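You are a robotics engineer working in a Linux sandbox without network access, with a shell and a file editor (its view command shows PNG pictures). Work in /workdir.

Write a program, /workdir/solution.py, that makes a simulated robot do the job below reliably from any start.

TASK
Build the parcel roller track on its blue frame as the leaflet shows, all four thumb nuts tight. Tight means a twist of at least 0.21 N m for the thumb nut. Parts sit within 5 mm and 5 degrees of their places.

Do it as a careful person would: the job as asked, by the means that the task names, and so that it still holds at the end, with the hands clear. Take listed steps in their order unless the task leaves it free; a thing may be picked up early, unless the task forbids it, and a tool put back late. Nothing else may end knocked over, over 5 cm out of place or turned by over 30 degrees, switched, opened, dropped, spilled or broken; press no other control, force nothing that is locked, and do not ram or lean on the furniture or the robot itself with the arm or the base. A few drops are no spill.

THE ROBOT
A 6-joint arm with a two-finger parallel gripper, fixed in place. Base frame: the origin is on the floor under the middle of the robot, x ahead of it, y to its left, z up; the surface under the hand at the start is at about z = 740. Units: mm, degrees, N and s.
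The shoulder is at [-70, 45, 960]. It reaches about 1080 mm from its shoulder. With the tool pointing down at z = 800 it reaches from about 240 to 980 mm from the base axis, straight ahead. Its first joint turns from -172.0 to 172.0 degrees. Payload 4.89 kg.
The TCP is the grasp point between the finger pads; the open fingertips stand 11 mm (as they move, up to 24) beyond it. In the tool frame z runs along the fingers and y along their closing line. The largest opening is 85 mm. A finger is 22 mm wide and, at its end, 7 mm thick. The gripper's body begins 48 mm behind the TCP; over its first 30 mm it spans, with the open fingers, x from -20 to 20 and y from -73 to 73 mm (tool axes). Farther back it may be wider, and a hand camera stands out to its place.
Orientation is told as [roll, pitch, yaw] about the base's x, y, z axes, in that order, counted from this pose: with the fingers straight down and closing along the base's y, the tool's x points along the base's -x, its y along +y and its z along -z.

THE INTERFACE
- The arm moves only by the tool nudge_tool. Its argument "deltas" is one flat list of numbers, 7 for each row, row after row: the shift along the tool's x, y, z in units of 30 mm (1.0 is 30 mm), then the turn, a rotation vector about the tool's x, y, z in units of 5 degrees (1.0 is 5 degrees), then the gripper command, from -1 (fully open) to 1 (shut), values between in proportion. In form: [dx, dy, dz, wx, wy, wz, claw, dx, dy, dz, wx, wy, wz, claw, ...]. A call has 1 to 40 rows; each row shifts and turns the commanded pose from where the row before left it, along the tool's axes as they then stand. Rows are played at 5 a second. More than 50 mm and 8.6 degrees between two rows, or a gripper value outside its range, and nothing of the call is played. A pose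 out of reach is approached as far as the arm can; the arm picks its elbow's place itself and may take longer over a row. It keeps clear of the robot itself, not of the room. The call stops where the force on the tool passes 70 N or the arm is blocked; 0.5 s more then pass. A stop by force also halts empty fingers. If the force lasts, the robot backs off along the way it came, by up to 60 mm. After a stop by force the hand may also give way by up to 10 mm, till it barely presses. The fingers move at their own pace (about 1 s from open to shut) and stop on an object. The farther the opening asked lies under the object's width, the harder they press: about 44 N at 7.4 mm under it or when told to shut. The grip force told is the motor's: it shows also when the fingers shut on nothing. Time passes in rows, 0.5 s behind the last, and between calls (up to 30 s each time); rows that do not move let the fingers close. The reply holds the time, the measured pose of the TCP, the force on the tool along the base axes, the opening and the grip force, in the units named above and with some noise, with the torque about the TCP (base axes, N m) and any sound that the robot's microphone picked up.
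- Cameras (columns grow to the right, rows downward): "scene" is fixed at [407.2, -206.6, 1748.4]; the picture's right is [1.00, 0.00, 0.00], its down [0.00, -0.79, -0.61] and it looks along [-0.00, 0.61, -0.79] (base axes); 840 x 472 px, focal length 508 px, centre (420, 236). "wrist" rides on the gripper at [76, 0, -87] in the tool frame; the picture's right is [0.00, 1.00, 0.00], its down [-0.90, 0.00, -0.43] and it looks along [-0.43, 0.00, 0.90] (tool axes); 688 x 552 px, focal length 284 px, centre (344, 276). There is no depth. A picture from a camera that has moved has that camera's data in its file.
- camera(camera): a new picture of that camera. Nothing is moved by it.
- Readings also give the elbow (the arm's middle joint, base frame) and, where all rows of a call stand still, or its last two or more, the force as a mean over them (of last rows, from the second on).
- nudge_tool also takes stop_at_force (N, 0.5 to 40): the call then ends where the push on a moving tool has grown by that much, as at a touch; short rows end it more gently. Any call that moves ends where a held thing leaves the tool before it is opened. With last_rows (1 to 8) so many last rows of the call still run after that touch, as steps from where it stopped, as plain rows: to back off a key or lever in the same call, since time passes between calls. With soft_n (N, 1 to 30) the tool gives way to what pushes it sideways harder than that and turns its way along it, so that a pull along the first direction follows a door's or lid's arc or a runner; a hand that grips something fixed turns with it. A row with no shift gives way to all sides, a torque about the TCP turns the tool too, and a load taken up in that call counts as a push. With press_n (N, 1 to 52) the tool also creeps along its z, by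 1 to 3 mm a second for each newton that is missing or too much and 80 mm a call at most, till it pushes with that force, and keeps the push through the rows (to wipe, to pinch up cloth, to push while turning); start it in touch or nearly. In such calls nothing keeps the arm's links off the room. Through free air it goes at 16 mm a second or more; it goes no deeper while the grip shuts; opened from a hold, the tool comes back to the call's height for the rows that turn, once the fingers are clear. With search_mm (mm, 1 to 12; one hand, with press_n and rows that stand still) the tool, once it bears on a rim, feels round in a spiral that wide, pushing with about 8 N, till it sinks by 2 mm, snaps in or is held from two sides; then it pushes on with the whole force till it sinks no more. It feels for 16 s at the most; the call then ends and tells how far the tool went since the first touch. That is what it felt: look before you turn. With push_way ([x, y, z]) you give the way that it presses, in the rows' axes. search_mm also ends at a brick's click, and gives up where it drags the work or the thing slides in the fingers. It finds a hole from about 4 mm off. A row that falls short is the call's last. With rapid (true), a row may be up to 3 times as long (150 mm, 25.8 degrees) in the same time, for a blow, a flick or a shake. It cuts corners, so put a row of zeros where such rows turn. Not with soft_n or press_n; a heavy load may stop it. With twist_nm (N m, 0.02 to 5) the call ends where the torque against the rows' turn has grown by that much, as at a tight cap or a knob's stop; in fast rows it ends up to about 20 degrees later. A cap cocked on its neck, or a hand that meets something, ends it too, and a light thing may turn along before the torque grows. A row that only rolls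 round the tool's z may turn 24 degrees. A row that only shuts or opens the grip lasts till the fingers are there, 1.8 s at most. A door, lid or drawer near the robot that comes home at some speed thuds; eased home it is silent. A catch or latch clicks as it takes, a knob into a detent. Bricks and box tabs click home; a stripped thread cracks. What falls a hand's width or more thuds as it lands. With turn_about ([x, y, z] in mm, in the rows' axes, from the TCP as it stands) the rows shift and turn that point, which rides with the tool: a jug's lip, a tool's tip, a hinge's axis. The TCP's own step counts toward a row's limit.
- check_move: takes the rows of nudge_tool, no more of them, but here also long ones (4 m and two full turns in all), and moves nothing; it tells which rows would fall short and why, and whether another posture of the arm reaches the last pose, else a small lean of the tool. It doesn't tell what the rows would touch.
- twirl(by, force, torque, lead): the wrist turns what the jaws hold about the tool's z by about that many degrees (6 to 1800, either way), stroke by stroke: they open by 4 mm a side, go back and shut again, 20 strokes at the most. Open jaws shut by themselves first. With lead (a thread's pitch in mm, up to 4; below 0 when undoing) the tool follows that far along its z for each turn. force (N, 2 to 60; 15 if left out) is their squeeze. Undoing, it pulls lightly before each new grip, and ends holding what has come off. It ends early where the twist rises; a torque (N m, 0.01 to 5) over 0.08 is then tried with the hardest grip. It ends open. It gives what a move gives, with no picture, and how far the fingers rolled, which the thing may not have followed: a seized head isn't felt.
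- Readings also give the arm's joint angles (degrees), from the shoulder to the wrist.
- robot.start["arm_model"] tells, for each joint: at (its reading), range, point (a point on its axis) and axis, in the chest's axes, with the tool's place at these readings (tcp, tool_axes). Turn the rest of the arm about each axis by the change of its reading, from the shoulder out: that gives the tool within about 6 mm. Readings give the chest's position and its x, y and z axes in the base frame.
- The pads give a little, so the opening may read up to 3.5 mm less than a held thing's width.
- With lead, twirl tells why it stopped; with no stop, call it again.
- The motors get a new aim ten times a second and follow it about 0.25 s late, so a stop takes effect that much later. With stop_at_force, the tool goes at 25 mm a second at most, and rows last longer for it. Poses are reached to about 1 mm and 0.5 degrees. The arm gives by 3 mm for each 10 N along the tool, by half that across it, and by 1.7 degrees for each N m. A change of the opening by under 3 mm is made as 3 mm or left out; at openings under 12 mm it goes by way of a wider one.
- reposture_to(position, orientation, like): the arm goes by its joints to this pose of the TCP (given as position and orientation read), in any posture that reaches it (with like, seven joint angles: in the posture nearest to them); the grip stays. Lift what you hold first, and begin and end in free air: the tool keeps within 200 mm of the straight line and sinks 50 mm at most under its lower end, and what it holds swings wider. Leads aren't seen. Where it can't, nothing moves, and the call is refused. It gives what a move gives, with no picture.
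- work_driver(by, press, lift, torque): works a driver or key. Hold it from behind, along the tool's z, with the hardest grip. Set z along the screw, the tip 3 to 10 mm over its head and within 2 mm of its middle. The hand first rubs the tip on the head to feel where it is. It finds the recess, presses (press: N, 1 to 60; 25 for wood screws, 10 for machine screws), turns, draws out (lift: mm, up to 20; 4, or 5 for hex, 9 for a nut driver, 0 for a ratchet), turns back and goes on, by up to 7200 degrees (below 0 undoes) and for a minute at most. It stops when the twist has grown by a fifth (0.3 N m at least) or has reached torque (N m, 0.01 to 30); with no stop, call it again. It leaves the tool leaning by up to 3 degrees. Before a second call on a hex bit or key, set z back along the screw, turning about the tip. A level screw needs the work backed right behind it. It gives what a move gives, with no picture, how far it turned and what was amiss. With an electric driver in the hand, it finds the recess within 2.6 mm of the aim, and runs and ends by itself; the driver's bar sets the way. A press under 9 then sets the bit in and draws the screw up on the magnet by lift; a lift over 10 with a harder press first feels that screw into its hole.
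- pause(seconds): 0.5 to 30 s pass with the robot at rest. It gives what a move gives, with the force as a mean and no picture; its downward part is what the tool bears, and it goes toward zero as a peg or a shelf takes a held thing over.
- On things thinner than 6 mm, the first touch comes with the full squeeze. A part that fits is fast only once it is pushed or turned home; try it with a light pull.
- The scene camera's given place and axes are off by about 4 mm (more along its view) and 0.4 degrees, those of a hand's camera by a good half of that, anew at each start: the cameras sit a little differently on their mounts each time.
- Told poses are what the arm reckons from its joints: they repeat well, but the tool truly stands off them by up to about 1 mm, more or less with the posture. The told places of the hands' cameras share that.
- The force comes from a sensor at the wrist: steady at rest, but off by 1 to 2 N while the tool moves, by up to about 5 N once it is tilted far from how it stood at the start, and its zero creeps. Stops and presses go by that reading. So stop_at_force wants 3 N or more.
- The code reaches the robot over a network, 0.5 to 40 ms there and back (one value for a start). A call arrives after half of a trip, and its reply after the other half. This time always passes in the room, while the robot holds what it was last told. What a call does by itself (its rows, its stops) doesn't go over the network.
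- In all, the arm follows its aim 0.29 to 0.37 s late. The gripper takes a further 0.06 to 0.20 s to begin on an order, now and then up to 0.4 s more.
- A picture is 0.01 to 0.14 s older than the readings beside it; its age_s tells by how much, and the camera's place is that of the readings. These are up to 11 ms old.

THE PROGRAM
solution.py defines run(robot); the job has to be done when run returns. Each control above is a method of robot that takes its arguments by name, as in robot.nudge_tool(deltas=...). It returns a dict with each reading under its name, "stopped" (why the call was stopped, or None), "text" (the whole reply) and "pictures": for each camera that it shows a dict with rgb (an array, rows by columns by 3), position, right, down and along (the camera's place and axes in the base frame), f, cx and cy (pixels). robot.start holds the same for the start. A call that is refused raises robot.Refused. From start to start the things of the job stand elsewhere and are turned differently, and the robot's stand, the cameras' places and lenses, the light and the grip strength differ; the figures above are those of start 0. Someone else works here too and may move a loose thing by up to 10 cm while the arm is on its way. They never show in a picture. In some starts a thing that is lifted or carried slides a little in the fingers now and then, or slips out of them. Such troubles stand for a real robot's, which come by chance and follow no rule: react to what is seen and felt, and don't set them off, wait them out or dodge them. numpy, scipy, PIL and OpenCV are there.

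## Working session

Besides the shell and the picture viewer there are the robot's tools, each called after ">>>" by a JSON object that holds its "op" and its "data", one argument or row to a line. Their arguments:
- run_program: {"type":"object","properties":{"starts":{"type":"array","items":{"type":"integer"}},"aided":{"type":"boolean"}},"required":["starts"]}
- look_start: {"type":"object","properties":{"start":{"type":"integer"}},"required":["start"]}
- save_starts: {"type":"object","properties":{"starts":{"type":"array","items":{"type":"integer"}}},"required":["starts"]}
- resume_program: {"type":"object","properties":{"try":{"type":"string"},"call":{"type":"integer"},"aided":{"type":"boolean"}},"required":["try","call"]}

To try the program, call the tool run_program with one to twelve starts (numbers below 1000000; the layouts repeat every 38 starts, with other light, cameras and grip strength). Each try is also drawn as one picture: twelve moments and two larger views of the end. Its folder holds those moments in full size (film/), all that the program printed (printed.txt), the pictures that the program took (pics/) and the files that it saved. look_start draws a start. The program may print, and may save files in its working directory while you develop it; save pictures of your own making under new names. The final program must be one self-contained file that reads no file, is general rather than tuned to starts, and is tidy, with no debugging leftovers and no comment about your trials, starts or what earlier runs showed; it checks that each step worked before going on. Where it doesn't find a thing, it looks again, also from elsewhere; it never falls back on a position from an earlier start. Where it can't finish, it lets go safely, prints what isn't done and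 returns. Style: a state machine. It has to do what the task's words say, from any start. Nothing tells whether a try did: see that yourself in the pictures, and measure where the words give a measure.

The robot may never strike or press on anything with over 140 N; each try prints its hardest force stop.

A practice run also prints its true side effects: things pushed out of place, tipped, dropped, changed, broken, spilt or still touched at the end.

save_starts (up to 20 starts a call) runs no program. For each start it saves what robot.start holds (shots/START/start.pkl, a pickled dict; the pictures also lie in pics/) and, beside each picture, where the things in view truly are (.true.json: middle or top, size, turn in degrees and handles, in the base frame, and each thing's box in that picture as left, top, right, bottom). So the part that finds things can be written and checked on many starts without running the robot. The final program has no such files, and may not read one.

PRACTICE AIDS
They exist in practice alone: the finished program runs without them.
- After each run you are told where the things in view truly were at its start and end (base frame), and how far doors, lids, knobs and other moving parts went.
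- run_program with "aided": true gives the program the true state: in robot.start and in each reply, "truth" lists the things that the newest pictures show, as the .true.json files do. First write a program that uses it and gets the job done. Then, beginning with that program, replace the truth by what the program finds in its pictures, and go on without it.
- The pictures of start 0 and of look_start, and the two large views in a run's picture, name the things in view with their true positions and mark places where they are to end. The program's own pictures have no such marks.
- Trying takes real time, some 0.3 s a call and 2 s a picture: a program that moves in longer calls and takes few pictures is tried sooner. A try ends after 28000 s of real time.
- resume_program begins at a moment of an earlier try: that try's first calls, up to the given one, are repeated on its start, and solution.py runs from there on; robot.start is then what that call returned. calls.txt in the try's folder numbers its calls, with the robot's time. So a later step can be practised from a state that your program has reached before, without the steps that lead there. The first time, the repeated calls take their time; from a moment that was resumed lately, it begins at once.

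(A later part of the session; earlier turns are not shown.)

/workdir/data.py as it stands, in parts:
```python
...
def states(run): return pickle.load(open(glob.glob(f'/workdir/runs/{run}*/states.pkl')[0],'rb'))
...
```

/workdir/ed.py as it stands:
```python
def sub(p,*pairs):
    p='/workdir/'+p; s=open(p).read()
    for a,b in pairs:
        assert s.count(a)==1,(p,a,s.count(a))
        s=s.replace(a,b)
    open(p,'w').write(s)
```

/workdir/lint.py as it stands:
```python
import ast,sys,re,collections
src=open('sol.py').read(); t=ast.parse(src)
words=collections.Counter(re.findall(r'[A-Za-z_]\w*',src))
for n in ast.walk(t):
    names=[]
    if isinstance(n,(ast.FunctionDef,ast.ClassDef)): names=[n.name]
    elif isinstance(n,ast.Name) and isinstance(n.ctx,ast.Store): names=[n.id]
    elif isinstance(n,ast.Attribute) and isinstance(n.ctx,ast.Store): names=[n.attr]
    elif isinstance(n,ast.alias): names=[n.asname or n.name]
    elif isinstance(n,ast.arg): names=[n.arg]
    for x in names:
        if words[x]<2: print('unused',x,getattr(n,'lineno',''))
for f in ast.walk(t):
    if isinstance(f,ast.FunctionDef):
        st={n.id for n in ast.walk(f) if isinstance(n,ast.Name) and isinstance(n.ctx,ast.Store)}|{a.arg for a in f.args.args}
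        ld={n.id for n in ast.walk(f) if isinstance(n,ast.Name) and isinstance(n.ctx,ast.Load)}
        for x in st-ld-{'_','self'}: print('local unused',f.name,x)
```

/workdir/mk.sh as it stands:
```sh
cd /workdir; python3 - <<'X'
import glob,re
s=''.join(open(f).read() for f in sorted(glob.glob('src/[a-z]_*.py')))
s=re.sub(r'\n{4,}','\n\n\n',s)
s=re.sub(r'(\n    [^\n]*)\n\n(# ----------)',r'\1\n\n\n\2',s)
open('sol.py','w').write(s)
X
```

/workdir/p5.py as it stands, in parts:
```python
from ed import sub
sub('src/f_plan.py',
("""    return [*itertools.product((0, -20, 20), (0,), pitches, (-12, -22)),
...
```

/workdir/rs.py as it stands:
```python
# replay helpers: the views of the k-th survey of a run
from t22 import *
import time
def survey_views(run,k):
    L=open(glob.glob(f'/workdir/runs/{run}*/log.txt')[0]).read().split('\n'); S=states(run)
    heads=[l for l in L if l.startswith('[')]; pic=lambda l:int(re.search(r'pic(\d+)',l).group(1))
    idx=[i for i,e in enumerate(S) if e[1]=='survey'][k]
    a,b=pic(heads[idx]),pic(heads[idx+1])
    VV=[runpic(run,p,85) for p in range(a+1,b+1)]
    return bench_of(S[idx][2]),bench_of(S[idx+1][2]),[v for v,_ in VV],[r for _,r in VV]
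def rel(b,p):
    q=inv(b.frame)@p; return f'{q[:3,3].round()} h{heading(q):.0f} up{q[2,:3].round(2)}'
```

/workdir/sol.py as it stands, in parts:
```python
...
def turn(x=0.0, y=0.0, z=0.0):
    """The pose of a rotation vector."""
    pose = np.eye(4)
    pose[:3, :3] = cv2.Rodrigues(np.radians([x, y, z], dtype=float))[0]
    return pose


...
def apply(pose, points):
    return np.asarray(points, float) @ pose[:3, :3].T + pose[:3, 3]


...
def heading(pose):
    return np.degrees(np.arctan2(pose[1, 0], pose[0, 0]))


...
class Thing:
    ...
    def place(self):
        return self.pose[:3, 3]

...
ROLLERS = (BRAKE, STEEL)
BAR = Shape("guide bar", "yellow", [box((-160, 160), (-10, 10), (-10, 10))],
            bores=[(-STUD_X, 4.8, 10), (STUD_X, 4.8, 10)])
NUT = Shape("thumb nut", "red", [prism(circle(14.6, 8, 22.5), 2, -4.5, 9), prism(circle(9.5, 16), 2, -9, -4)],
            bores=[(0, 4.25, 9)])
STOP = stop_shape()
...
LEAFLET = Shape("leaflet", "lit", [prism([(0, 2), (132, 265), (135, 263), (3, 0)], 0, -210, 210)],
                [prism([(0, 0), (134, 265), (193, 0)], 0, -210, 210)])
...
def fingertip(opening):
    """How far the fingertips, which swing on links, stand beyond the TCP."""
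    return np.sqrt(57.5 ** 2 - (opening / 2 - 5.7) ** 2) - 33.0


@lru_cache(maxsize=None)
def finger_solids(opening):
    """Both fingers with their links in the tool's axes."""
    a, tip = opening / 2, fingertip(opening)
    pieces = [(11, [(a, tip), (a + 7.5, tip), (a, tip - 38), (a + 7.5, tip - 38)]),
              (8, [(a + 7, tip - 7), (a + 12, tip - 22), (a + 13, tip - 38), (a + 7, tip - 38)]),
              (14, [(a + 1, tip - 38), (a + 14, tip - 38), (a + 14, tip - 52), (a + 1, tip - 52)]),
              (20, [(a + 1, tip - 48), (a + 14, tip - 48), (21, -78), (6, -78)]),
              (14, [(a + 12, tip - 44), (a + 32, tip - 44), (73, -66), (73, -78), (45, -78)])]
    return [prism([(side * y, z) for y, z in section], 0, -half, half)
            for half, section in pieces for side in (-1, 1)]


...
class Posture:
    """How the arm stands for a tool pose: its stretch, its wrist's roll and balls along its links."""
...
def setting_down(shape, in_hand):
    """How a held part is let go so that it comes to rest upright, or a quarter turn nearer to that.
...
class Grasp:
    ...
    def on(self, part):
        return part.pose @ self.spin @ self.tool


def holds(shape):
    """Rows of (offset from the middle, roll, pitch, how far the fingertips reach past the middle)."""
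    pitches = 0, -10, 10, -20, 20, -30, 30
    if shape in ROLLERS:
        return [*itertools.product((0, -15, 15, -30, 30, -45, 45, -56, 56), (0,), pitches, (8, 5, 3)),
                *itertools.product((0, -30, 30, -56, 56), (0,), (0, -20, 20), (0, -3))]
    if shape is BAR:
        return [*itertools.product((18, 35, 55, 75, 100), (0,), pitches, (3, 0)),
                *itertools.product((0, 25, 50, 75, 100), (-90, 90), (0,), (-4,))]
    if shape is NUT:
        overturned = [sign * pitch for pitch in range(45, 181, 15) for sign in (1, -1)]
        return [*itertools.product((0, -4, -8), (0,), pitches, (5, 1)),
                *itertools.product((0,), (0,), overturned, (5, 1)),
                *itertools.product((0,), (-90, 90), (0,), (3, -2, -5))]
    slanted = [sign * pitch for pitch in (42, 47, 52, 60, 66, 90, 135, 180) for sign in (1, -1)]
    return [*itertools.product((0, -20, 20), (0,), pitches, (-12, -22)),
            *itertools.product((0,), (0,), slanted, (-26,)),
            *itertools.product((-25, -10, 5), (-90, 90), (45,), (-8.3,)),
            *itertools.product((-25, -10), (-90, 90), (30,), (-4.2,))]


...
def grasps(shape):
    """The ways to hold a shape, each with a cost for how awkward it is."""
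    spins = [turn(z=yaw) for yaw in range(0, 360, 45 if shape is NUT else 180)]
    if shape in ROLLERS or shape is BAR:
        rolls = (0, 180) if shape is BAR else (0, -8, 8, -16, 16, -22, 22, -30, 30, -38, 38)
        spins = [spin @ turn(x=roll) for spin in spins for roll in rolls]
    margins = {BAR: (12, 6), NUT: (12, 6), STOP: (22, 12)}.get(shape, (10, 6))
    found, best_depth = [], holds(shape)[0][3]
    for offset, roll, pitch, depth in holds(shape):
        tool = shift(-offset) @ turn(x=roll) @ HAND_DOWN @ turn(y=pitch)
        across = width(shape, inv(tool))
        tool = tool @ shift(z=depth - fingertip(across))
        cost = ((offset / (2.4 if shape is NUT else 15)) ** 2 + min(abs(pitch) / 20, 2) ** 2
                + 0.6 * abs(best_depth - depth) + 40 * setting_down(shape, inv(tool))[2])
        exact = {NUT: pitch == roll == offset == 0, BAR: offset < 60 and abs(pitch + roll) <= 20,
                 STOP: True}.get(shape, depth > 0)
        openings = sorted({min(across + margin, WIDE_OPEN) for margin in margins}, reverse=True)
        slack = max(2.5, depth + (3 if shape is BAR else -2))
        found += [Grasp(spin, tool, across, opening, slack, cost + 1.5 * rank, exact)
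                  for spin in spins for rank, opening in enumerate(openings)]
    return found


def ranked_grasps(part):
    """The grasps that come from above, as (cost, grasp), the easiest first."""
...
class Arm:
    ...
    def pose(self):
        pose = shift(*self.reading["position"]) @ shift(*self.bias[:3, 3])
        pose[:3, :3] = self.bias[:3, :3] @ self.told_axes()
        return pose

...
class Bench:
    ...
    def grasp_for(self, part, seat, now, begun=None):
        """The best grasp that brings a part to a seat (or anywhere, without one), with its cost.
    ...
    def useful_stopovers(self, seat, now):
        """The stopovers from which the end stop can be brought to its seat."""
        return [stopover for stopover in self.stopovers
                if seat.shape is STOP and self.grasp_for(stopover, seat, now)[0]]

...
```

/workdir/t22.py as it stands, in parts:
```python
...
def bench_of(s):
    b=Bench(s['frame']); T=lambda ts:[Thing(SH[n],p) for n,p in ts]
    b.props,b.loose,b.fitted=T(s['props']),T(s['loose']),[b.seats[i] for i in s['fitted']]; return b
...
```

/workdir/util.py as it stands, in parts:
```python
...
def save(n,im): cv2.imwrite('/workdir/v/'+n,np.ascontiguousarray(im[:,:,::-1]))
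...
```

```bash
cd /workdir; cp keep/sol_059.py solution.py; for s in 284 286 290 293; do echo "== $s"; grep -v 'feel touch\|in hand' runs/060_start$s/log.txt | tail -34 | head -24 | cut -c1-150; done
```

```text
== 284
      follow thumb nut True [ 0.21 -0.04 -0.    0.   -0.    0.58] agree 0.94/62
      follow thumb nut True [ 0.08 -0.01 -0.    0.   -0.    0.87] agree 0.85/61
[737s #425 pic146 cpu131] take thumb nut [ 77. 136.  10.]
      #427 nudge_tool {'stop_at_force': 8} rows=10 z=768.4 F=[-0.1, -0.3, 0.8] T=[0.05, 0.02, -0.02] w=40.8 
[743s #429 pic146 cpu131] lift thumb nut [ 77. 136.  10.]
      #430 nudge_tool {'stop_at_force': 20} rows=8 z=803.3 F=[0.7, -0.5, 0.3] T=[0.07, 0.11, -0.01] w=26.8 
[747s #432 pic147 cpu131] carry thumb nut [ 76. 135.  45.]
[750s #433 pic147 cpu131] set_in thumb nut [ 76. 135.  45.]
      #438 nudge_tool {'stop_at_force': 6} rows=6 z=841.0 F=[-0.2, -0.3, 0.9] T=[-0.06, -0.03, -0.01] w=26.8 stopped in row 5: touch
[755s #438 pic149 cpu132] start_thread thumb nut [-116.  -88.   96.]
      #439 nudge_tool {'press_n': 5, 'twist_nm': 0.1} rows=16 z=840.6 F=[-0.4, -0.1, 3.4] T=[0.01, 0.01, 0.04] w=26.8 
      #440 nudge_tool {'stop_at_force': 10} rows=5 z=840.6 F=[-0.8, -1.0, 0.1] T=[-0.03, 0.05, 0.04] w=26.8 stopped in row 5: touch
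[762s #441 pic149 cpu132] tighten thumb nut [-116.  -88.   96.]
[764s #442 pic149 cpu132] check thumb nut [-116.  -88.   96.]
[765s #443 pic149 cpu132] choose thumb nut [-116.  -88.   96.]
choose: no thumb nut can be taken
[765s #443 pic149 cpu136] recover thumb nut [113. -41.  41.]
[765s #443 pic149 cpu136] survey thumb nut [113. -41.  41.]
      review thumb nut [-0.03  0.01 -0.29 -0.82  0.01  0.02] agree 0.63 0.63/101
[802s #465 pic160 cpu137] choose thumb nut [113. -41.  41.]
choose: no thumb nut can be taken
[802s #465 pic160 cpu141] recover thumb nut [113. -41.  41.]
[802s #465 pic160 cpu141] survey thumb nut [113. -41.  41.]
      review thumb nut [-0.06  0.18 -0.09 -1.54  0.66  0.02] agree 0.65 0.65/100
== 286
[724s #436 pic142 cpu101] choose thumb nut [115.  88.  95.]
[724s #436 pic142 cpu104] approach thumb nut [  68. -144.    9.]
      follow thumb nut True [ 0.02  0.07  0.   -0.   -0.   -2.96] agree 0.97/62
      follow thumb nut True [ 0.21  0.18  0.01 -0.    0.   -0.01] agree 0.98/62
[732s #440 pic144 cpu104] take thumb nut [  68. -144.    9.]
      #442 nudge_tool {'stop_at_force': 8} rows=10 z=768.5 F=[1.2, 1.0, 1.0] T=[-0.13, 0.16, -0.01] w=40.7 
[739s #444 pic144 cpu104] lift thumb nut [  68. -144.    9.]
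      #445 nudge_tool {'stop_at_force': 20} rows=8 z=803.6 F=[0.4, 1.1, 0.1] T=[-0.14, 0.06, -0.01] w=26.8 
[742s #447 pic145 cpu104] carry thumb nut [  68. -144.   44.]
[746s #448 pic145 cpu104] set_in thumb nut [  68. -144.   44.]
      #453 nudge_tool {'stop_at_force': 6} rows=6 z=841.1 F=[0.7, 0.6, 0.9] T=[-0.09, 0.13, 0.0] w=26.8 stopped in row 5: touch
[750s #453 pic147 cpu104] start_thread thumb nut [-114.  -88.   96.]
      #454 nudge_tool {'press_n': 5, 'twist_nm': 0.1} rows=16 z=840.4 F=[-0.5, -0.9, 6.0] T=[-0.08, 0.03, 0.02] w=26.8 
      #455 nudge_tool {'stop_at_force': 10} rows=5 z=840.5 F=[0.0, -0.1, -0.4] T=[-0.16, 0.09, -0.01] w=26.8 stopped in row 5: touch
[758s #456 pic147 cpu104] tighten thumb nut [-114.  -88.   96.]
[759s #457 pic147 cpu104] check thumb nut [-114.  -88.   96.]
[760s #458 pic147 cpu104] choose thumb nut [-114.  -88.   96.]
choose: no thumb nut can be taken
[760s #458 pic147 cpu110] recover thumb nut [ 21. -34.  44.]
[760s #458 pic147 cpu110] survey thumb nut [ 21. -34.  44.]
[798s #480 pic158 cpu111] choose thumb nut [ 21. -34.  44.]
choose: no thumb nut can be taken
[798s #480 pic158 cpu116] recover thumb nut [ 21. -34.  44.]
[798s #480 pic158 cpu116] survey thumb nut [ 21. -34.  44.]
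== 290
[510s #245 pic89 cpu194] survey steel roller [-290.  290.   48.]
      review steel roller [ 0.   -0.55 -0.01  0.    0.   -0.4 ] agree 0.04 0.07/484
      fallen steel roller [-296.   68.   19.] 49 up [0. 0. 1.] agree 0.97
[542s #267 pic100 cpu218] choose steel roller [-290.  290.   48.]
[542s #267 pic100 cpu228] approach steel roller [-296.   68.   19.]
      follow steel roller True [ 0.1   0.15 -0.01  0.    0.    0.07] agree 0.96/154
      follow steel roller True [-0.08  0.07  0.03 -0.    0.   -0.01] agree 0.96/154
[579s #271 pic102 cpu229] take steel roller [-297.   68.   19.]
      #273 nudge_tool {'stop_at_force': 8} rows=10 z=773.8 F=[0.2, 0.1, 0.2] T=[-0.02, 0.03, 0.01] w=38.0 
[585s #275 pic102 cpu229] lift steel roller [-297.   68.   19.]
      #276 nudge_tool {'stop_at_force': 20} rows=8 z=808.8 F=[0.0, 0.2, -2.8] T=[-0.02, 0.01, -0.01] w=27.6 
[589s #278 pic103 cpu229] carry steel roller [-296.   68.   54.]
[594s #279 pic103 cpu229] set_in steel roller [-296.   68.   54.]
      #284 nudge_tool {'stop_at_force': 6} rows=7 z=790.1 F=[0.4, 0.4, 0.0] T=[0.09, -0.1, 0.01] w=27.6 stopped in row 7: touch
[600s #285 pic105 cpu229] check steel roller [47. -0. 57.]
      in_seat steel roller [ 0.33 -0.27  0.18 -0.   -0.   -0.03] agree 0.78 0.80/154
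[602s #287 pic106 cpu229] choose steel roller [47. -0. 57.]
choose: no steel roller can be taken
[602s #287 pic106 cpu267] recover steel roller [-202.  -31.   14.]
[602s #287 pic106 cpu267] survey steel roller [-202.  -31.   14.]
[664s #309 pic117 cpu268] choose steel roller [-202.  -31.   14.]
choose: no steel roller can be taken
[664s #309 pic117 cpu310] recover steel roller [-202.  -31.   14.]
[664s #309 pic117 cpu310] survey steel roller [-202.  -31.   14.]
== 293
      fallen steel roller [-204.  -60.   14.] -90 up [0. 0. 1.] agree 0.92
[331s #188 pic71 cpu101] choose steel roller [-326. -129.   58.]
[331s #188 pic71 cpu118] approach steel roller [-204.  -60.   14.]
      follow steel roller True [ 0.28 -0.17  0.    0.    0.   -0.35] agree 0.97/141
      follow steel roller True [-0.27 -0.13  0.01 -0.    0.    0.04] agree 0.96/137
[374s #192 pic73 cpu139] take steel roller [-205.  -60.   14.]
      #194 nudge_tool {'stop_at_force': 8} rows=10 z=778.7 F=[0.6, -0.1, 0.1] T=[0.01, 0.09, 0.05] w=34.6 
[386s #196 pic73 cpu139] lift steel roller [-205.  -60.   14.]
      #197 nudge_tool {'stop_at_force': 20} rows=8 z=792.6 F=[0.5, 0.6, -0.5] T=[-0.05, 0.08, -0.02] w=0.0 stopped in row 4: the held thing left the t
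lift: the arm stopped on its way: stopped in row 4: the held thing left the tool; the commanded pose is now the measured one
[387s #197 pic73 cpu139] recover steel roller [-205.  -60.   14.]
[390s #199 pic73 cpu139] survey steel roller [-205.  -60.   14.]
[421s #221 pic84 cpu141] choose steel roller [-205.  -60.   14.]
[421s #221 pic84 cpu155] approach steel roller [-205.  -60.   14.]
      follow steel roller True [-0.06 -0.11  0.21 -0.   -0.08 -0.1 ] agree 0.96/142
      follow steel roller True [-0.29  0.26  0.48 -0.    0.37  0.07] agree 0.91/137
[457s #225 pic86 cpu176] take steel roller [-205.  -60.   15.]
      #227 nudge_tool {'stop_at_force': 8} rows=10 z=779.9 F=[0.2, -0.3, 0.4] T=[0.04, 0.04, 0.08] w=33.5 
[470s #229 pic86 cpu176] lift steel roller [-205.  -60.   15.]
      #230 nudge_tool {'stop_at_force': 20} rows=8 z=795.0 F=[0.7, 0.1, -0.3] T=[0.01, 0.09, 0.04] w=0.0 stopped in row 4: the held thing left the too
lift: the arm stopped on its way: stopped in row 4: the held thing left the tool; the commanded pose is now the measured one
[471s #230 pic86 cpu176] recover steel roller [-205.  -60.   15.]
[474s #232 pic86 cpu176] survey steel roller [-205.  -60.   15.]
[505s #254 pic97 cpu178] choose steel roller [-207.  -59.   16.]
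```

```bash
cd /workdir; cat > t66.py <<'X'
from rs import *
for run in '060_start284','060_start286','060_start290','060_start293','060_start287':
    S=states(run); n,name,s=[e for e in S if e[1]=='choose'][-1]; b=bench_of(s)
    print(run,n,[(p.shape.name,rel(b,p.pose)) for p in b.loose if p.place[2]>0 and (abs(apply(inv(b.frame),p.place)[0])<260 or p.shape is STOP)],[(p.shape.name,rel(b,p.pose)) for p in b.props if p.shape is not LEAFLET], b.frame[:2,3].round(), round(heading(b.frame)))
print(len(b.useful_stopovers(b.seats[-1],s['arm']['aim'])))
X
python3 t66.py; python3 - <<'X'
from PIL import Image
import glob
ims=[]
for s in 284,286,290,293:
    im=Image.open(f'/workdir/runs/060_start{s}/film.png').crop((710,600,1210,1000)); ims.append(im)
W=Image.new('RGB',(1000,800))
for i,im in enumerate(ims): W.paste(im,(i%2*500,i//2*400))
W.save('/workdir/v/s.png')
X
for s in 288 294; do grep -B3 -A3 'DROP\|left the tool' runs/060_start$s/log.txt | grep 'thumb nut' | tail -8 | cut -c1-110; echo; done
```

```text
060_start284 509 [('end stop', '[394. -17.  51.] h76 up[0. 0. 1.]'), ('thumb nut', '[113. -41.  42.] h-69 up[-0.93  0.34 -0.14]')] [('cradle', '[-354.  -25.    1.] h93 up[0. 0. 1.]'), ('slotted block', '[394. -17.   1.] h76 up[0. 0. 1.]')] [400. 435.] -45
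060_start286 524 [('end stop', '[425.  44.  50.] h78 up[0. 0. 1.]'), ('thumb nut', '[ 21. -34.  44.] h49 up[-0.8  -0.41 -0.44]')] [('cradle', '[-361.  -27.    0.] h90 up[0. 0. 1.]'), ('slotted block', '[425.  45.  -0.] h78 up[0. 0. 1.]')] [364. 469.] -45
060_start290 353 [('end stop', '[408.  10.  51.] h89 up[ 0. -0.  1.]'), ('thumb nut', '[ 136. -200.    9.] h41 up[0. 0. 1.]'), ('thumb nut', '[ 127. -113.    9.] h43 up[0. 0. 1.]'), ('guide bar', '[245. -29.  10.] h92 up[ 0. -0.  1.]'), ('steel roller', '[-202.  -31.   14.] h87 up[ 0. -0.  1.]')] [('cradle', '[-321.  -25.    0.] h80 up[ 0. -0.  1.]'), ('slotted block', '[409.  11.   1.] h89 up[ 0. -0.  1.]')] [398. 505.] -45
060_start293 254 [('end stop', '[373. -42.  50.] h-69 up[ 0. -0.  1.]'), ('thumb nut', '[   0. -140.    9.] h124 up[-0.  0.  1.]'), ('guide bar', '[216. -37.  10.] h-88 up[ 0. -0.  1.]'), ('thumb nut', '[ 16. 206.   9.] h122 up[-0. -0. -1.]'), ('steel roller', '[-207.  -59.   16.] h90 up[-0.    0.38  0.93]')] [('cradle', '[-326.  -33.    0.] h-90 up[ 0. -0.  1.]'), ('slotted block', '[374. -42.  -0.] h-69 up[ 0. -0.  1.]')] [ 612. -364.] -135
060_start287 746 [('end stop', '[247.  29.   4.] h-74 up[0. 1. 0.]')] [('cradle', '[-303.  -30.    0.] h-97 up[0. 0. 1.]'), ('slotted block', '[351.  44.   0.] h-87 up[ 0. -0.  1.]')] [ 329. -507.] -135
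0
[738s #427 pic144 cpu146] carry thumb nut [ 436. -172.   45.]
[740s #428 pic144 cpu146] recover thumb nut [ 436. -172.   45.]
[741s #429 pic144 cpu146] survey thumb nut [ 436. -172.   45.]
      review thumb nut [-0. -0.  0.  0. -0. -0.] agree 0.00 0.00/62
[888s #521 pic175 cpu154] park thumb nut [ 400. -181.   15.]
[892s #522 pic175 cpu155] recover thumb nut [ 400. -181.   15.]
[893s #523 pic175 cpu155] survey thumb nut [ 400. -181.   15.]
      review thumb nut [ 0. -0.  0.  0.  0.  0.] agree 0.00 0.00/45

[870s #500 pic177 cpu160] carry thumb nut [ 317. -126.   45.]
[871s #501 pic177 cpu160] recover thumb nut [ 317. -126.   45.]
[873s #502 pic177 cpu160] survey thumb nut [ 317. -126.   45.]
      review thumb nut [ 0. -0.  0.  0. -0.  0.] agree 0.00 0.00/87
[985s #570 pic202 cpu168] park thumb nut [338. -16.  14.]
[988s #571 pic202 cpu169] recover thumb nut [338. -16.  14.]
[989s #572 pic202 cpu169] survey thumb nut [338. -16.  14.]
      review thumb nut [-0.  0. -0.  0. -0.  0.] agree 0.00 0.00/175
```

View /workdir/v/s.png

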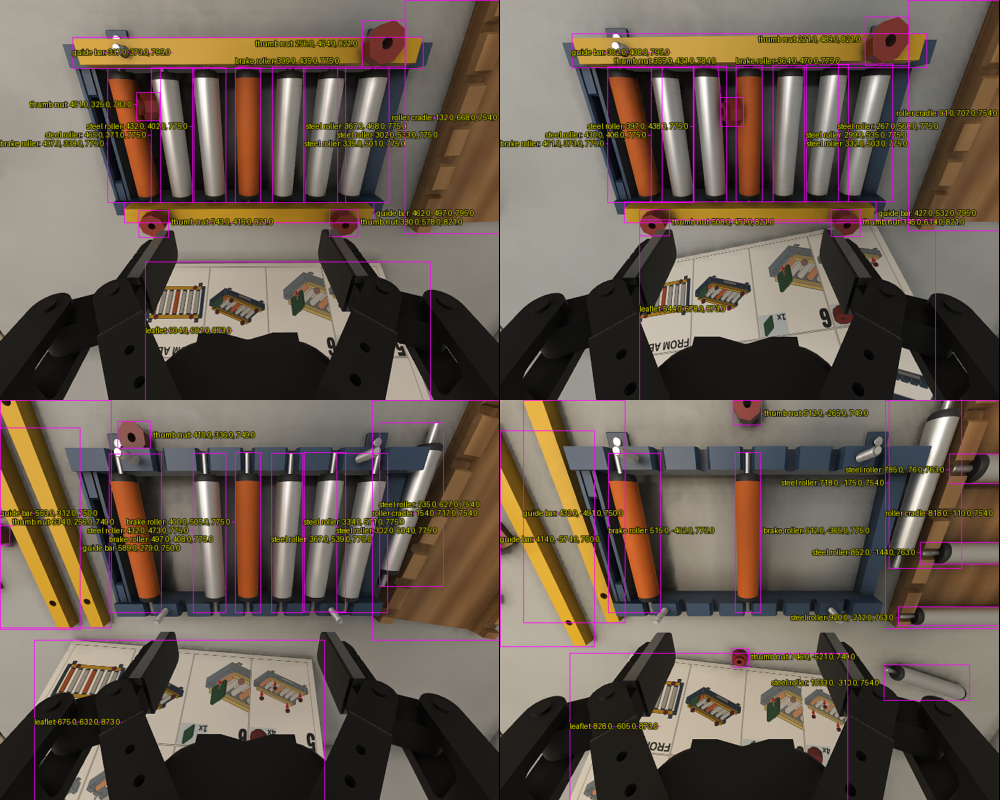

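```bash
cd /workdir; python3 - <<'X'
from ed import sub
sub('src/f_plan.py',
('''                *itertools.product((0,), (0,), overturned, (5, 1)),
''','''                *itertools.product((0,), (0,), overturned, (5, 1, -2, -4)),
'''),
('''@lru_cache(maxsize=None)
def grasps(shape):
    """The ways to hold a shape, each with a cost for how awkward it is."""
    spins = [turn(z=yaw) for yaw in range(0, 360, 45 if shape is NUT else 180)]
    if shape in ROLLERS or shape is BAR:
        rolls = (0, 180) if shape is BAR else (0, -8, 8, -16, 16, -22, 22, -30, 30, -38, 38)
        spins = [spin @ turn(x=roll) for spin in spins for roll in rolls]
''','''@lru_cache(maxsize=None)
def spins(shape, pinched):
    """The turns of a shape onto itself. A nut that is pinched by its rim lines itself up."""
    yaws = range(0, 360, 180 if shape is not NUT else 15 if pinched else 45)
    rolls = {BAR: (0, 180), NUT: (0,), STOP: (0,)}.get(shape, (0, -8, 8, -16, 16, -22, 22, -30, 30, -38, 38))
    return [turn(z=yaw) @ turn(x=roll) for yaw in yaws for roll in rolls]


@lru_cache(maxsize=None)
def grasps(shape):
    """The ways to hold a shape, each with a cost for how awkward it is."""
'''),
('''for spin in spins for rank, opening''','''for spin in spins(shape, depth < 0 and not roll) for rank, opening'''))
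X
sh mk.sh; python3 lint.py; cat > t67.py <<'X'
from rs import *
for run in '060_start284','060_start286':
    S=states(run); n,name,s=[e for e in S if e[1]=='choose'][-1]; b=bench_of(s)
    p=[p for p in b.loose if p.shape is NUT][0]; p.fallen=True; t=time.time()
    print((inv(b.frame)@p.pose)[:3].round(2))
    g,c=b.grasp_for(p,None,s['arm']['aim']); print(run,c,time.time()-t)
    if g: 
        T=inv(b.frame)@g.on(p); print(T[:3].round(2),g.opening,g.width,'tip',apply(T,(0,0,fingertip(g.width))).round(1),inv(g.tool)[:3].round(2), setting_down(NUT,inv(g.tool))[2])
X
python3 t67.py; cat > t68.py <<'X'
from rs import *
import sol
S=states('060_start287'); n,name,s=[e for e in S if e[1]=='choose'][-1]; b=bench_of(s)
print(len(b.useful_stopovers(b.seats[-1],s['arm']['aim'])))
sol.forearm_room=lambda *a: np.inf
print(len(b.useful_stopovers(b.seats[-1],s['arm']['aim'])))
for st in b.stopovers:
  for c,g in ranked_grasps(st):
    if g.width==8 and g.opening==30:
        P=Posture(g.on(st)); seats=[Posture(b.seats[-1].pose@turn(z=y)@g.tool) for y in (0,180)]
        print('%.0f'%c,P.sound,'sw %.0f sp %.0f roll %.0f low %.0f'%(P.swing,P.span,P.roll,P.balls[1:,2].min()-740),[(q.sound,round(q.swing),round(q.roll),round(q.balls[1:,2].min()-740)) for q in seats])
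X
python3 t68.py | head -40
```

```text
[[ 1.300e-01 -5.000e-02 -9.900e-01  1.134e+02]
 [-3.400e-01 -9.400e-01  0.000e+00 -4.117e+01]
 [-9.300e-01  3.400e-01 -1.400e-01  4.151e+01]]
060_start284 62.81490812299222 1.3699140548706055
[[ 9.9000e-01 -2.0000e-02 -1.2000e-01  1.1676e+02]
 [-3.0000e-02 -1.0000e+00 -8.0000e-02 -3.8890e+01]
 [-1.2000e-01  8.0000e-02 -9.9000e-01  6.9180e+01]] 39 27 tip [113.9 -40.8  45.5] [[ 0.26 -0.   -0.97 -0.  ]
 [ 0.    1.    0.    0.  ]
 [ 0.97  0.    0.26 27.97]] 1
[[ 3.900e-01  2.000e-01 -9.000e-01  2.079e+01]
 [ 4.600e-01 -8.900e-01  1.000e-02 -3.369e+01]
 [-8.000e-01 -4.100e-01 -4.400e-01  4.372e+01]]
060_start286 52.40938945470985 0.45786070823669434
[[ 1.000e+00 -3.000e-02 -7.000e-02  2.272e+01]
 [-3.000e-02 -1.000e+00 -4.000e-02 -3.253e+01]
 [-7.000e-02  4.000e-02 -1.000e+00  7.160e+01]] 39 27 tip [ 21.1 -33.5  47.7] [[ 0.5  -0.   -0.87 -0.  ]
 [ 0.    1.    0.    0.  ]
 [ 0.87  0.    0.5  27.97]] 1
0
0
17 True sw -83 sp 659 roll 145 low 329 [(np.False_, -77, -14, 174), (np.False_, -113, 135, 108)]
17 True sw -83 sp 659 roll -35 low 329 [(np.False_, -113, -45, 108), (np.False_, -77, 166, 174)]
20 True sw -81 sp 686 roll 148 low 315 [(np.False_, -77, -17, 201), (np.False_, -112, 131, 143)]
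20 True sw -81 sp 686 roll -32 low 315 [(np.False_, -112, -49, 143), (np.False_, -77, 163, 201)]
24 True sw -80 sp 720 roll 151 low 293 [(np.True_, -78, -22, 235), (np.False_, -109, 129, 184)]
24 True sw -80 sp 720 roll -29 low 293 [(np.False_, -109, -51, 184), (np.True_, -78, 158, 235)]
28 True sw -79 sp 741 roll 154 low 276 [(np.True_, -78, -24, 254), (np.False_, -107, 128, 208)]
28 True sw -79 sp 741 roll -26 low 276 [(np.False_, -107, -52, 208), (np.True_, -78, 156, 254)]
31 True sw -78 sp 762 roll 156 low 258 [(np.True_, -79, -27, 272), (np.True_, -105, 128, 230)]
31 True sw -78 sp 762 roll -24 low 258 [(np.True_, -105, -52, 230), (np.True_, -79, 153, 272)]
52 True sw -89 sp 549 roll 136 low 354 [(np.False_, -76, 0, 55), (np.False_, -116, -180, -47)]
52 True sw -89 sp 549 roll -44 low 354 [(np.False_, -116, 0, -47), (np.False_, -76, 180, 55)]
69 False sw -106 sp 374 roll 128 low 224 [(np.False_, -79, 25, -152), (np.False_, -106, -128, -197)]
69 False sw -106 sp 374 roll -52 low 224 [(np.False_, -106, 52, -197), (np.False_, -79, -155, -152)]
17 True sw -98 sp 443 roll -50 low 302 [(np.False_, -77, -14, 174), (np.False_, -113, 135, 108)]
17 True sw -98 sp 443 roll 130 low 302 [(np.False_, -113, -45, 108), (np.False_, -77, 166, 174)]
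20 True sw -100 sp 420 roll -51 low 283 [(np.False_, -77, -17, 201), (np.False_, -112, 131, 143)]
20 True sw -100 sp 420 roll 129 low 283 [(np.False_, -112, -49, 143), (np.False_, -77, 163, 201)]
24 True sw -103 sp 393 roll -52 low 254 [(np.True_, -78, -22, 235), (np.False_, -109, 129, 184)]
24 True sw -103 sp 393 roll 128 low 254 [(np.False_, -109, -51, 184), (np.True_, -78, 158, 235)]
28 True sw -105 sp 379 roll -52 low 233 [(np.True_, -78, -24, 254), (np.False_, -107, 128, 208)]
28 True sw -105 sp 379 roll 128 low 233 [(np.False_, -107, -52, 208), (np.True_, -78, 156, 254)]
32 False sw -107 sp 368 roll -52 low 211 [(np.True_, -79, -27, 272), (np.True_, -105, 128, 230)]
32 False sw -107 sp 368 roll 128 low 211 [(np.True_, -105, -52, 230), (np.True_, -79, 153, 272)]
52 True sw -89 sp 549 roll -44 low 354 [(np.False_, -76, 0, 55), (np.False_, -116, -180, -47)]
52 True sw -89 sp 549 roll 136 low 354 [(np.False_, -116, 0, -47), (np.False_, -76, 180, 55)]
69 True sw -79 sp 750 roll -25 low 269 [(np.False_, -79, 25, -152), (np.False_, -106, -128, -197)]
69 True sw -79 sp 750 roll 155 low 269 [(np.False_, -106, 52, -197), (np.False_, -79, -155, -152)]
```

```bash
cd /workdir; ls; diff <(sh mk.sh >/dev/null; cat sol.py) keep/sol_059.py; ls runs | tail -20
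```

```text
arm0.py
ba.py
cal.pkl
core0.py
data.py
dev_extra.py
dev_tail.py
drop_extra.py
e1.py
e2.py
e3.py
e4.py
ed.py
exphead.py
first.py
flip_extra.py
keep
lg.py
lint.py
mk.sh
mkdev.py
o1.py
o2.py
o3.py
o4.py
o5.py
o6.py
o7.py
o8.py
p1.py
p2.py
p3.py
p4.py
p5.py
pics
rough.pkl
rs.py
runs
sh.py
shots
slips.py
sol.py
solution.py
src
start0
stop8.py
t1.py
t10.py
t11.py
t11_after.txt
t11_after2.txt
t11_before.txt
t11_post.txt
t11_post2.txt
t11_pre.txt
t12.py
t13.py
t14.py
t15.py
t16.py
t17.py
t18.py
t19.py
t2.py
t20.py
t21.py
t22.py
t23.py
t24.py
t25.py
t26.py
t27.py
t28.py
t29.py
t3.py
t30.py
t31.py
t32.py
t33.py
t34.py
t35.py
t36.py
t37.py
t38.py
t39.py
t4.py
t40.py
t41.py
t42.py
t43.py
t44.py
t45.py
t46.py
t47.py
t48.py
t49.py
t5.py
t50.py
t51.py
t52.py
t53.py
t54.py
t55.py
t56.py
t57.py
t58.py
t59.py
t6.py
t60.py
t61.py
t62.py
t63.py
t64.py
t65.py
t66.py
t67.py
t68.py
t7.py
t8.py
t9.py
toss_extra.py
truth_dump.py
util.py
v
1024c1024
<                 *itertools.product((0,), (0,), overturned, (5, 1, -2, -4)),
---
>                 *itertools.product((0,), (0,), overturned, (5, 1)),
1034,1041d1033
< def spins(shape, pinched):
<     """The turns of a shape onto itself. A nut that is pinched by its rim lines itself up."""
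<     yaws = range(0, 360, 180 if shape is not NUT else 15 if pinched else 45)
<     rolls = {BAR: (0, 180), NUT: (0,), STOP: (0,)}.get(shape, (0, -8, 8, -16, 16, -22, 22, -30, 30, -38, 38))
<     return [turn(z=yaw) @ turn(x=roll) for yaw in yaws for roll in rolls]
< 
< 
< @lru_cache(maxsize=None)
1043a1036,1039
>     spins = [turn(z=yaw) for yaw in range(0, 360, 45 if shape is NUT else 180)]
>     if shape in ROLLERS or shape is BAR:
>         rolls = (0, 180) if shape is BAR else (0, -8, 8, -16, 16, -22, 22, -30, 30, -38, 38)
>         spins = [spin @ turn(x=roll) for spin in spins for roll in rolls]
1057c1053
<                   for spin in spins(shape, depth < 0 and not roll) for rank, opening in enumerate(openings)]
---
>                   for spin in spins for rank, opening in enumerate(openings)]
058_start226
058_start227
058_start278
058_start279
058_start280
058_start281
058_start282
058_start283
059_start280
060_start284
060_start285
060_start286
060_start287
060_start288
060_start290
060_start291
060_start292
060_start293
060_start294
x260
```

```bash
cd /workdir; cat mkdev.py; cat drop_extra.py; grep -n "^#50[0-9]\|^#51[0-9]\|#509" runs/060_start284/log.txt | head; tail -30 runs/060_start284/log.txt | cut -c1-200
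```

```text
# usage: mkdev.py [run_dir call_number [state]]  -> solution.py with logging (and a restored state for resume_program)
import sys,glob,pickle,re,os
os.system('sh /workdir/mk.sh')
src=open('/workdir/sol.py').read(); res=None
states=sorted(set(re.findall(r'return self\.(\w+)\b(?!\()(?![.\[])',src)+re.findall(r'else self\.(\w+)\n',src)+['find_frame','recover','finish']))
job=src[src.index('class Job'):]
states=[s for s in states if f'def {s}(self):' in job]
if len(sys.argv)>2:
    L=pickle.load(open(glob.glob(f'/workdir/runs/{sys.argv[1]}*/states.pkl')[0],'rb'))
    n,name,s=[e for e in L if e[0]==int(sys.argv[2])][-1]
    res=(n,sys.argv[3] if len(sys.argv)>3 else name,pickle.dumps(s))
extra=open('/workdir/dev_extra.py').read() if os.path.exists('/workdir/dev_extra.py') else ''
open('/workdir/solution.py','w').write(src+'\n'+extra+f'\n_STATES={states!r}\n_RESUME={res!r}\n'+open('/workdir/dev_tail.py').read())
print(states,res and res[:2])
# ---- test harness: drops held parts at random; skips the long tightening
_MISHAPS = 99
_DROP = dict(p=globals().get('_P', {'brake roller': .5, 'steel roller': .4, 'guide bar': .7, 'thumb nut': .7, 'end stop': 1}), most=globals().get('_MOST', 1))
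_play, _run0 = Arm.play, Job.run
def _jr(self):
    self.arm.job = self; self.rng = np.random.default_rng(int(abs(self.arm.pose[:3, 3]).sum() * 10 + self.arm.white.sum() * 100) + globals().get('_SEED', 0)); self.countdown = None; self.dropped = 0; self.stuck = 0
    _run0(self)
Job.run = _jr
_lift = Job.lift
def lift(self):
    nxt = _lift(self)
    self.countdown = int(self.rng.integers(1, 12)) if self.dropped < _DROP['most'] and self.rng.random() < _DROP['p'][self.part.shape.name] else None
    return nxt
Job.lift = lift
def _pl(self, poses, **o):
    j = getattr(self, 'job', None)
    if j and j.in_hand is not None and j.countdown is not None and not o:
        if j.countdown < len(poses):
            k, j.countdown = j.countdown, None; j.dropped += 1
            chunk, deltas = poses[:min(k + 3, 40)], []
            opened = float(1 - 2 * (min(85, width(j.part.shape, j.in_hand) + 30)) / 85)
            for i, (a, b) in enumerate(zip([self.aim, *chunk], chunk)): deltas += [*gap(a, b) / (30, 30, 30, 5, 5, 5), self.claw if i < k else opened]
            deltas += [0] * 6 + [opened] + [0] * 6 + [opened]
            self.reading = self.robot.nudge_tool(deltas=[float(v) for v in deltas[:280]]); self.aim = self.pose; self.claw = opened
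            return 'DROP: the held thing left the tool'
        j.countdown -= len(poses)
    return _play(self, poses, **o)
Arm.play = _pl
_si, _ck, _rc = Job.set_in, Job.check, Job.recover
def set_in(self): self.countdown = None; return _si(self)
def check(self):
    self.stuck = 0; self.dropped = 9 * (self.part.shape is STOP)
    if self.part.shape is NUT and not globals().get('_TIGHTEN'):
        self.back_off(); self.bench.loose.remove(self.part); self.bench.fitted.append(self.seat); return self.choose
    return _ck(self)
def recover(self):
    self.countdown = None; self.stuck += 1
    return self.finish if self.stuck > 3 else _rc(self)
Job.set_in, Job.check, Job.recover = set_in, check, recover
if not globals().get('_TIGHTEN'):
    def tighten(self): self.arm.grip(41); return self.check
    Job.tighten = tighten
340:[877s #509 pic182 cpu147] choose thumb nut [113. -41.  42.]
342:[877s #509 pic182 cpu151] recover thumb nut [113. -41.  42.]
343:[877s #509 pic182 cpu151] finish thumb nut [113. -41.  42.]
      pic148 in hand True [-0.05 -0.01 -0.   -0.   -0.01 -0.  ] agree 0.97/40 w=26.8 F=[0.8, -0.2, 0.2]
      pic149 in hand True [ 0.03  0.03  0.01  0.    0.   -0.  ] agree 0.97/40 w=26.8 F=[-0.3, -0.6, 0.7]
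      #438 nudge_tool {'stop_at_force': 6} rows=6 z=841.0 F=[-0.2, -0.3, 0.9] T=[-0.06, -0.03, -0.01] w=26.8 stopped in row 5: touch
      feel touch=True left=9.9 before [-0.49  0.39 -0.71  0.09 -0.16  0.1 ] after [-0.02 -0.1  -9.91  0.19 -0.06  0.1 ]
[755s #438 pic149 cpu132] start_thread thumb nut [-116.  -88.   96.]
      #439 nudge_tool {'press_n': 5, 'twist_nm': 0.1} rows=16 z=840.6 F=[-0.4, -0.1, 3.4] T=[0.01, 0.01, 0.04] w=26.8 
      #440 nudge_tool {'stop_at_force': 10} rows=5 z=840.6 F=[-0.8, -1.0, 0.1] T=[-0.03, 0.05, 0.04] w=26.8 stopped in row 5: touch
      feel touch=True left=-8.0 before [ 0.  0.  0. -0.  0.  0.] after [ 0.03  0.02  8.   -0.    0.    0.  ]
[762s #441 pic149 cpu132] tighten thumb nut [-116.  -88.   96.]
[764s #442 pic149 cpu132] check thumb nut [-116.  -88.   96.]
[765s #443 pic149 cpu132] choose thumb nut [-116.  -88.   96.]
choose: no thumb nut can be taken
[765s #443 pic149 cpu136] recover thumb nut [113. -41.  41.]
[765s #443 pic149 cpu136] survey thumb nut [113. -41.  41.]
      review thumb nut [-0.03  0.01 -0.29 -0.82  0.01  0.02] agree 0.63 0.63/101
[802s #465 pic160 cpu137] choose thumb nut [113. -41.  41.]
choose: no thumb nut can be taken
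[802s #465 pic160 cpu141] recover thumb nut [113. -41.  41.]
[802s #465 pic160 cpu141] survey thumb nut [113. -41.  41.]
      review thumb nut [-0.06  0.18 -0.09 -1.54  0.66  0.02] agree 0.65 0.65/100
[840s #487 pic171 cpu142] choose thumb nut [113. -41.  41.]
choose: no thumb nut can be taken
[840s #487 pic171 cpu146] recover thumb nut [113. -41.  41.]
[840s #487 pic171 cpu146] survey thumb nut [113. -41.  41.]
[877s #509 pic182 cpu147] choose thumb nut [113. -41.  42.]
choose: no thumb nut can be taken
[877s #509 pic182 cpu151] recover thumb nut [113. -41.  42.]
[877s #509 pic182 cpu151] finish thumb nut [113. -41.  42.]
Not fitted: thumb nut, end stop
END sim 884s real 1038s cpu 151 calls 511 pics 183
```

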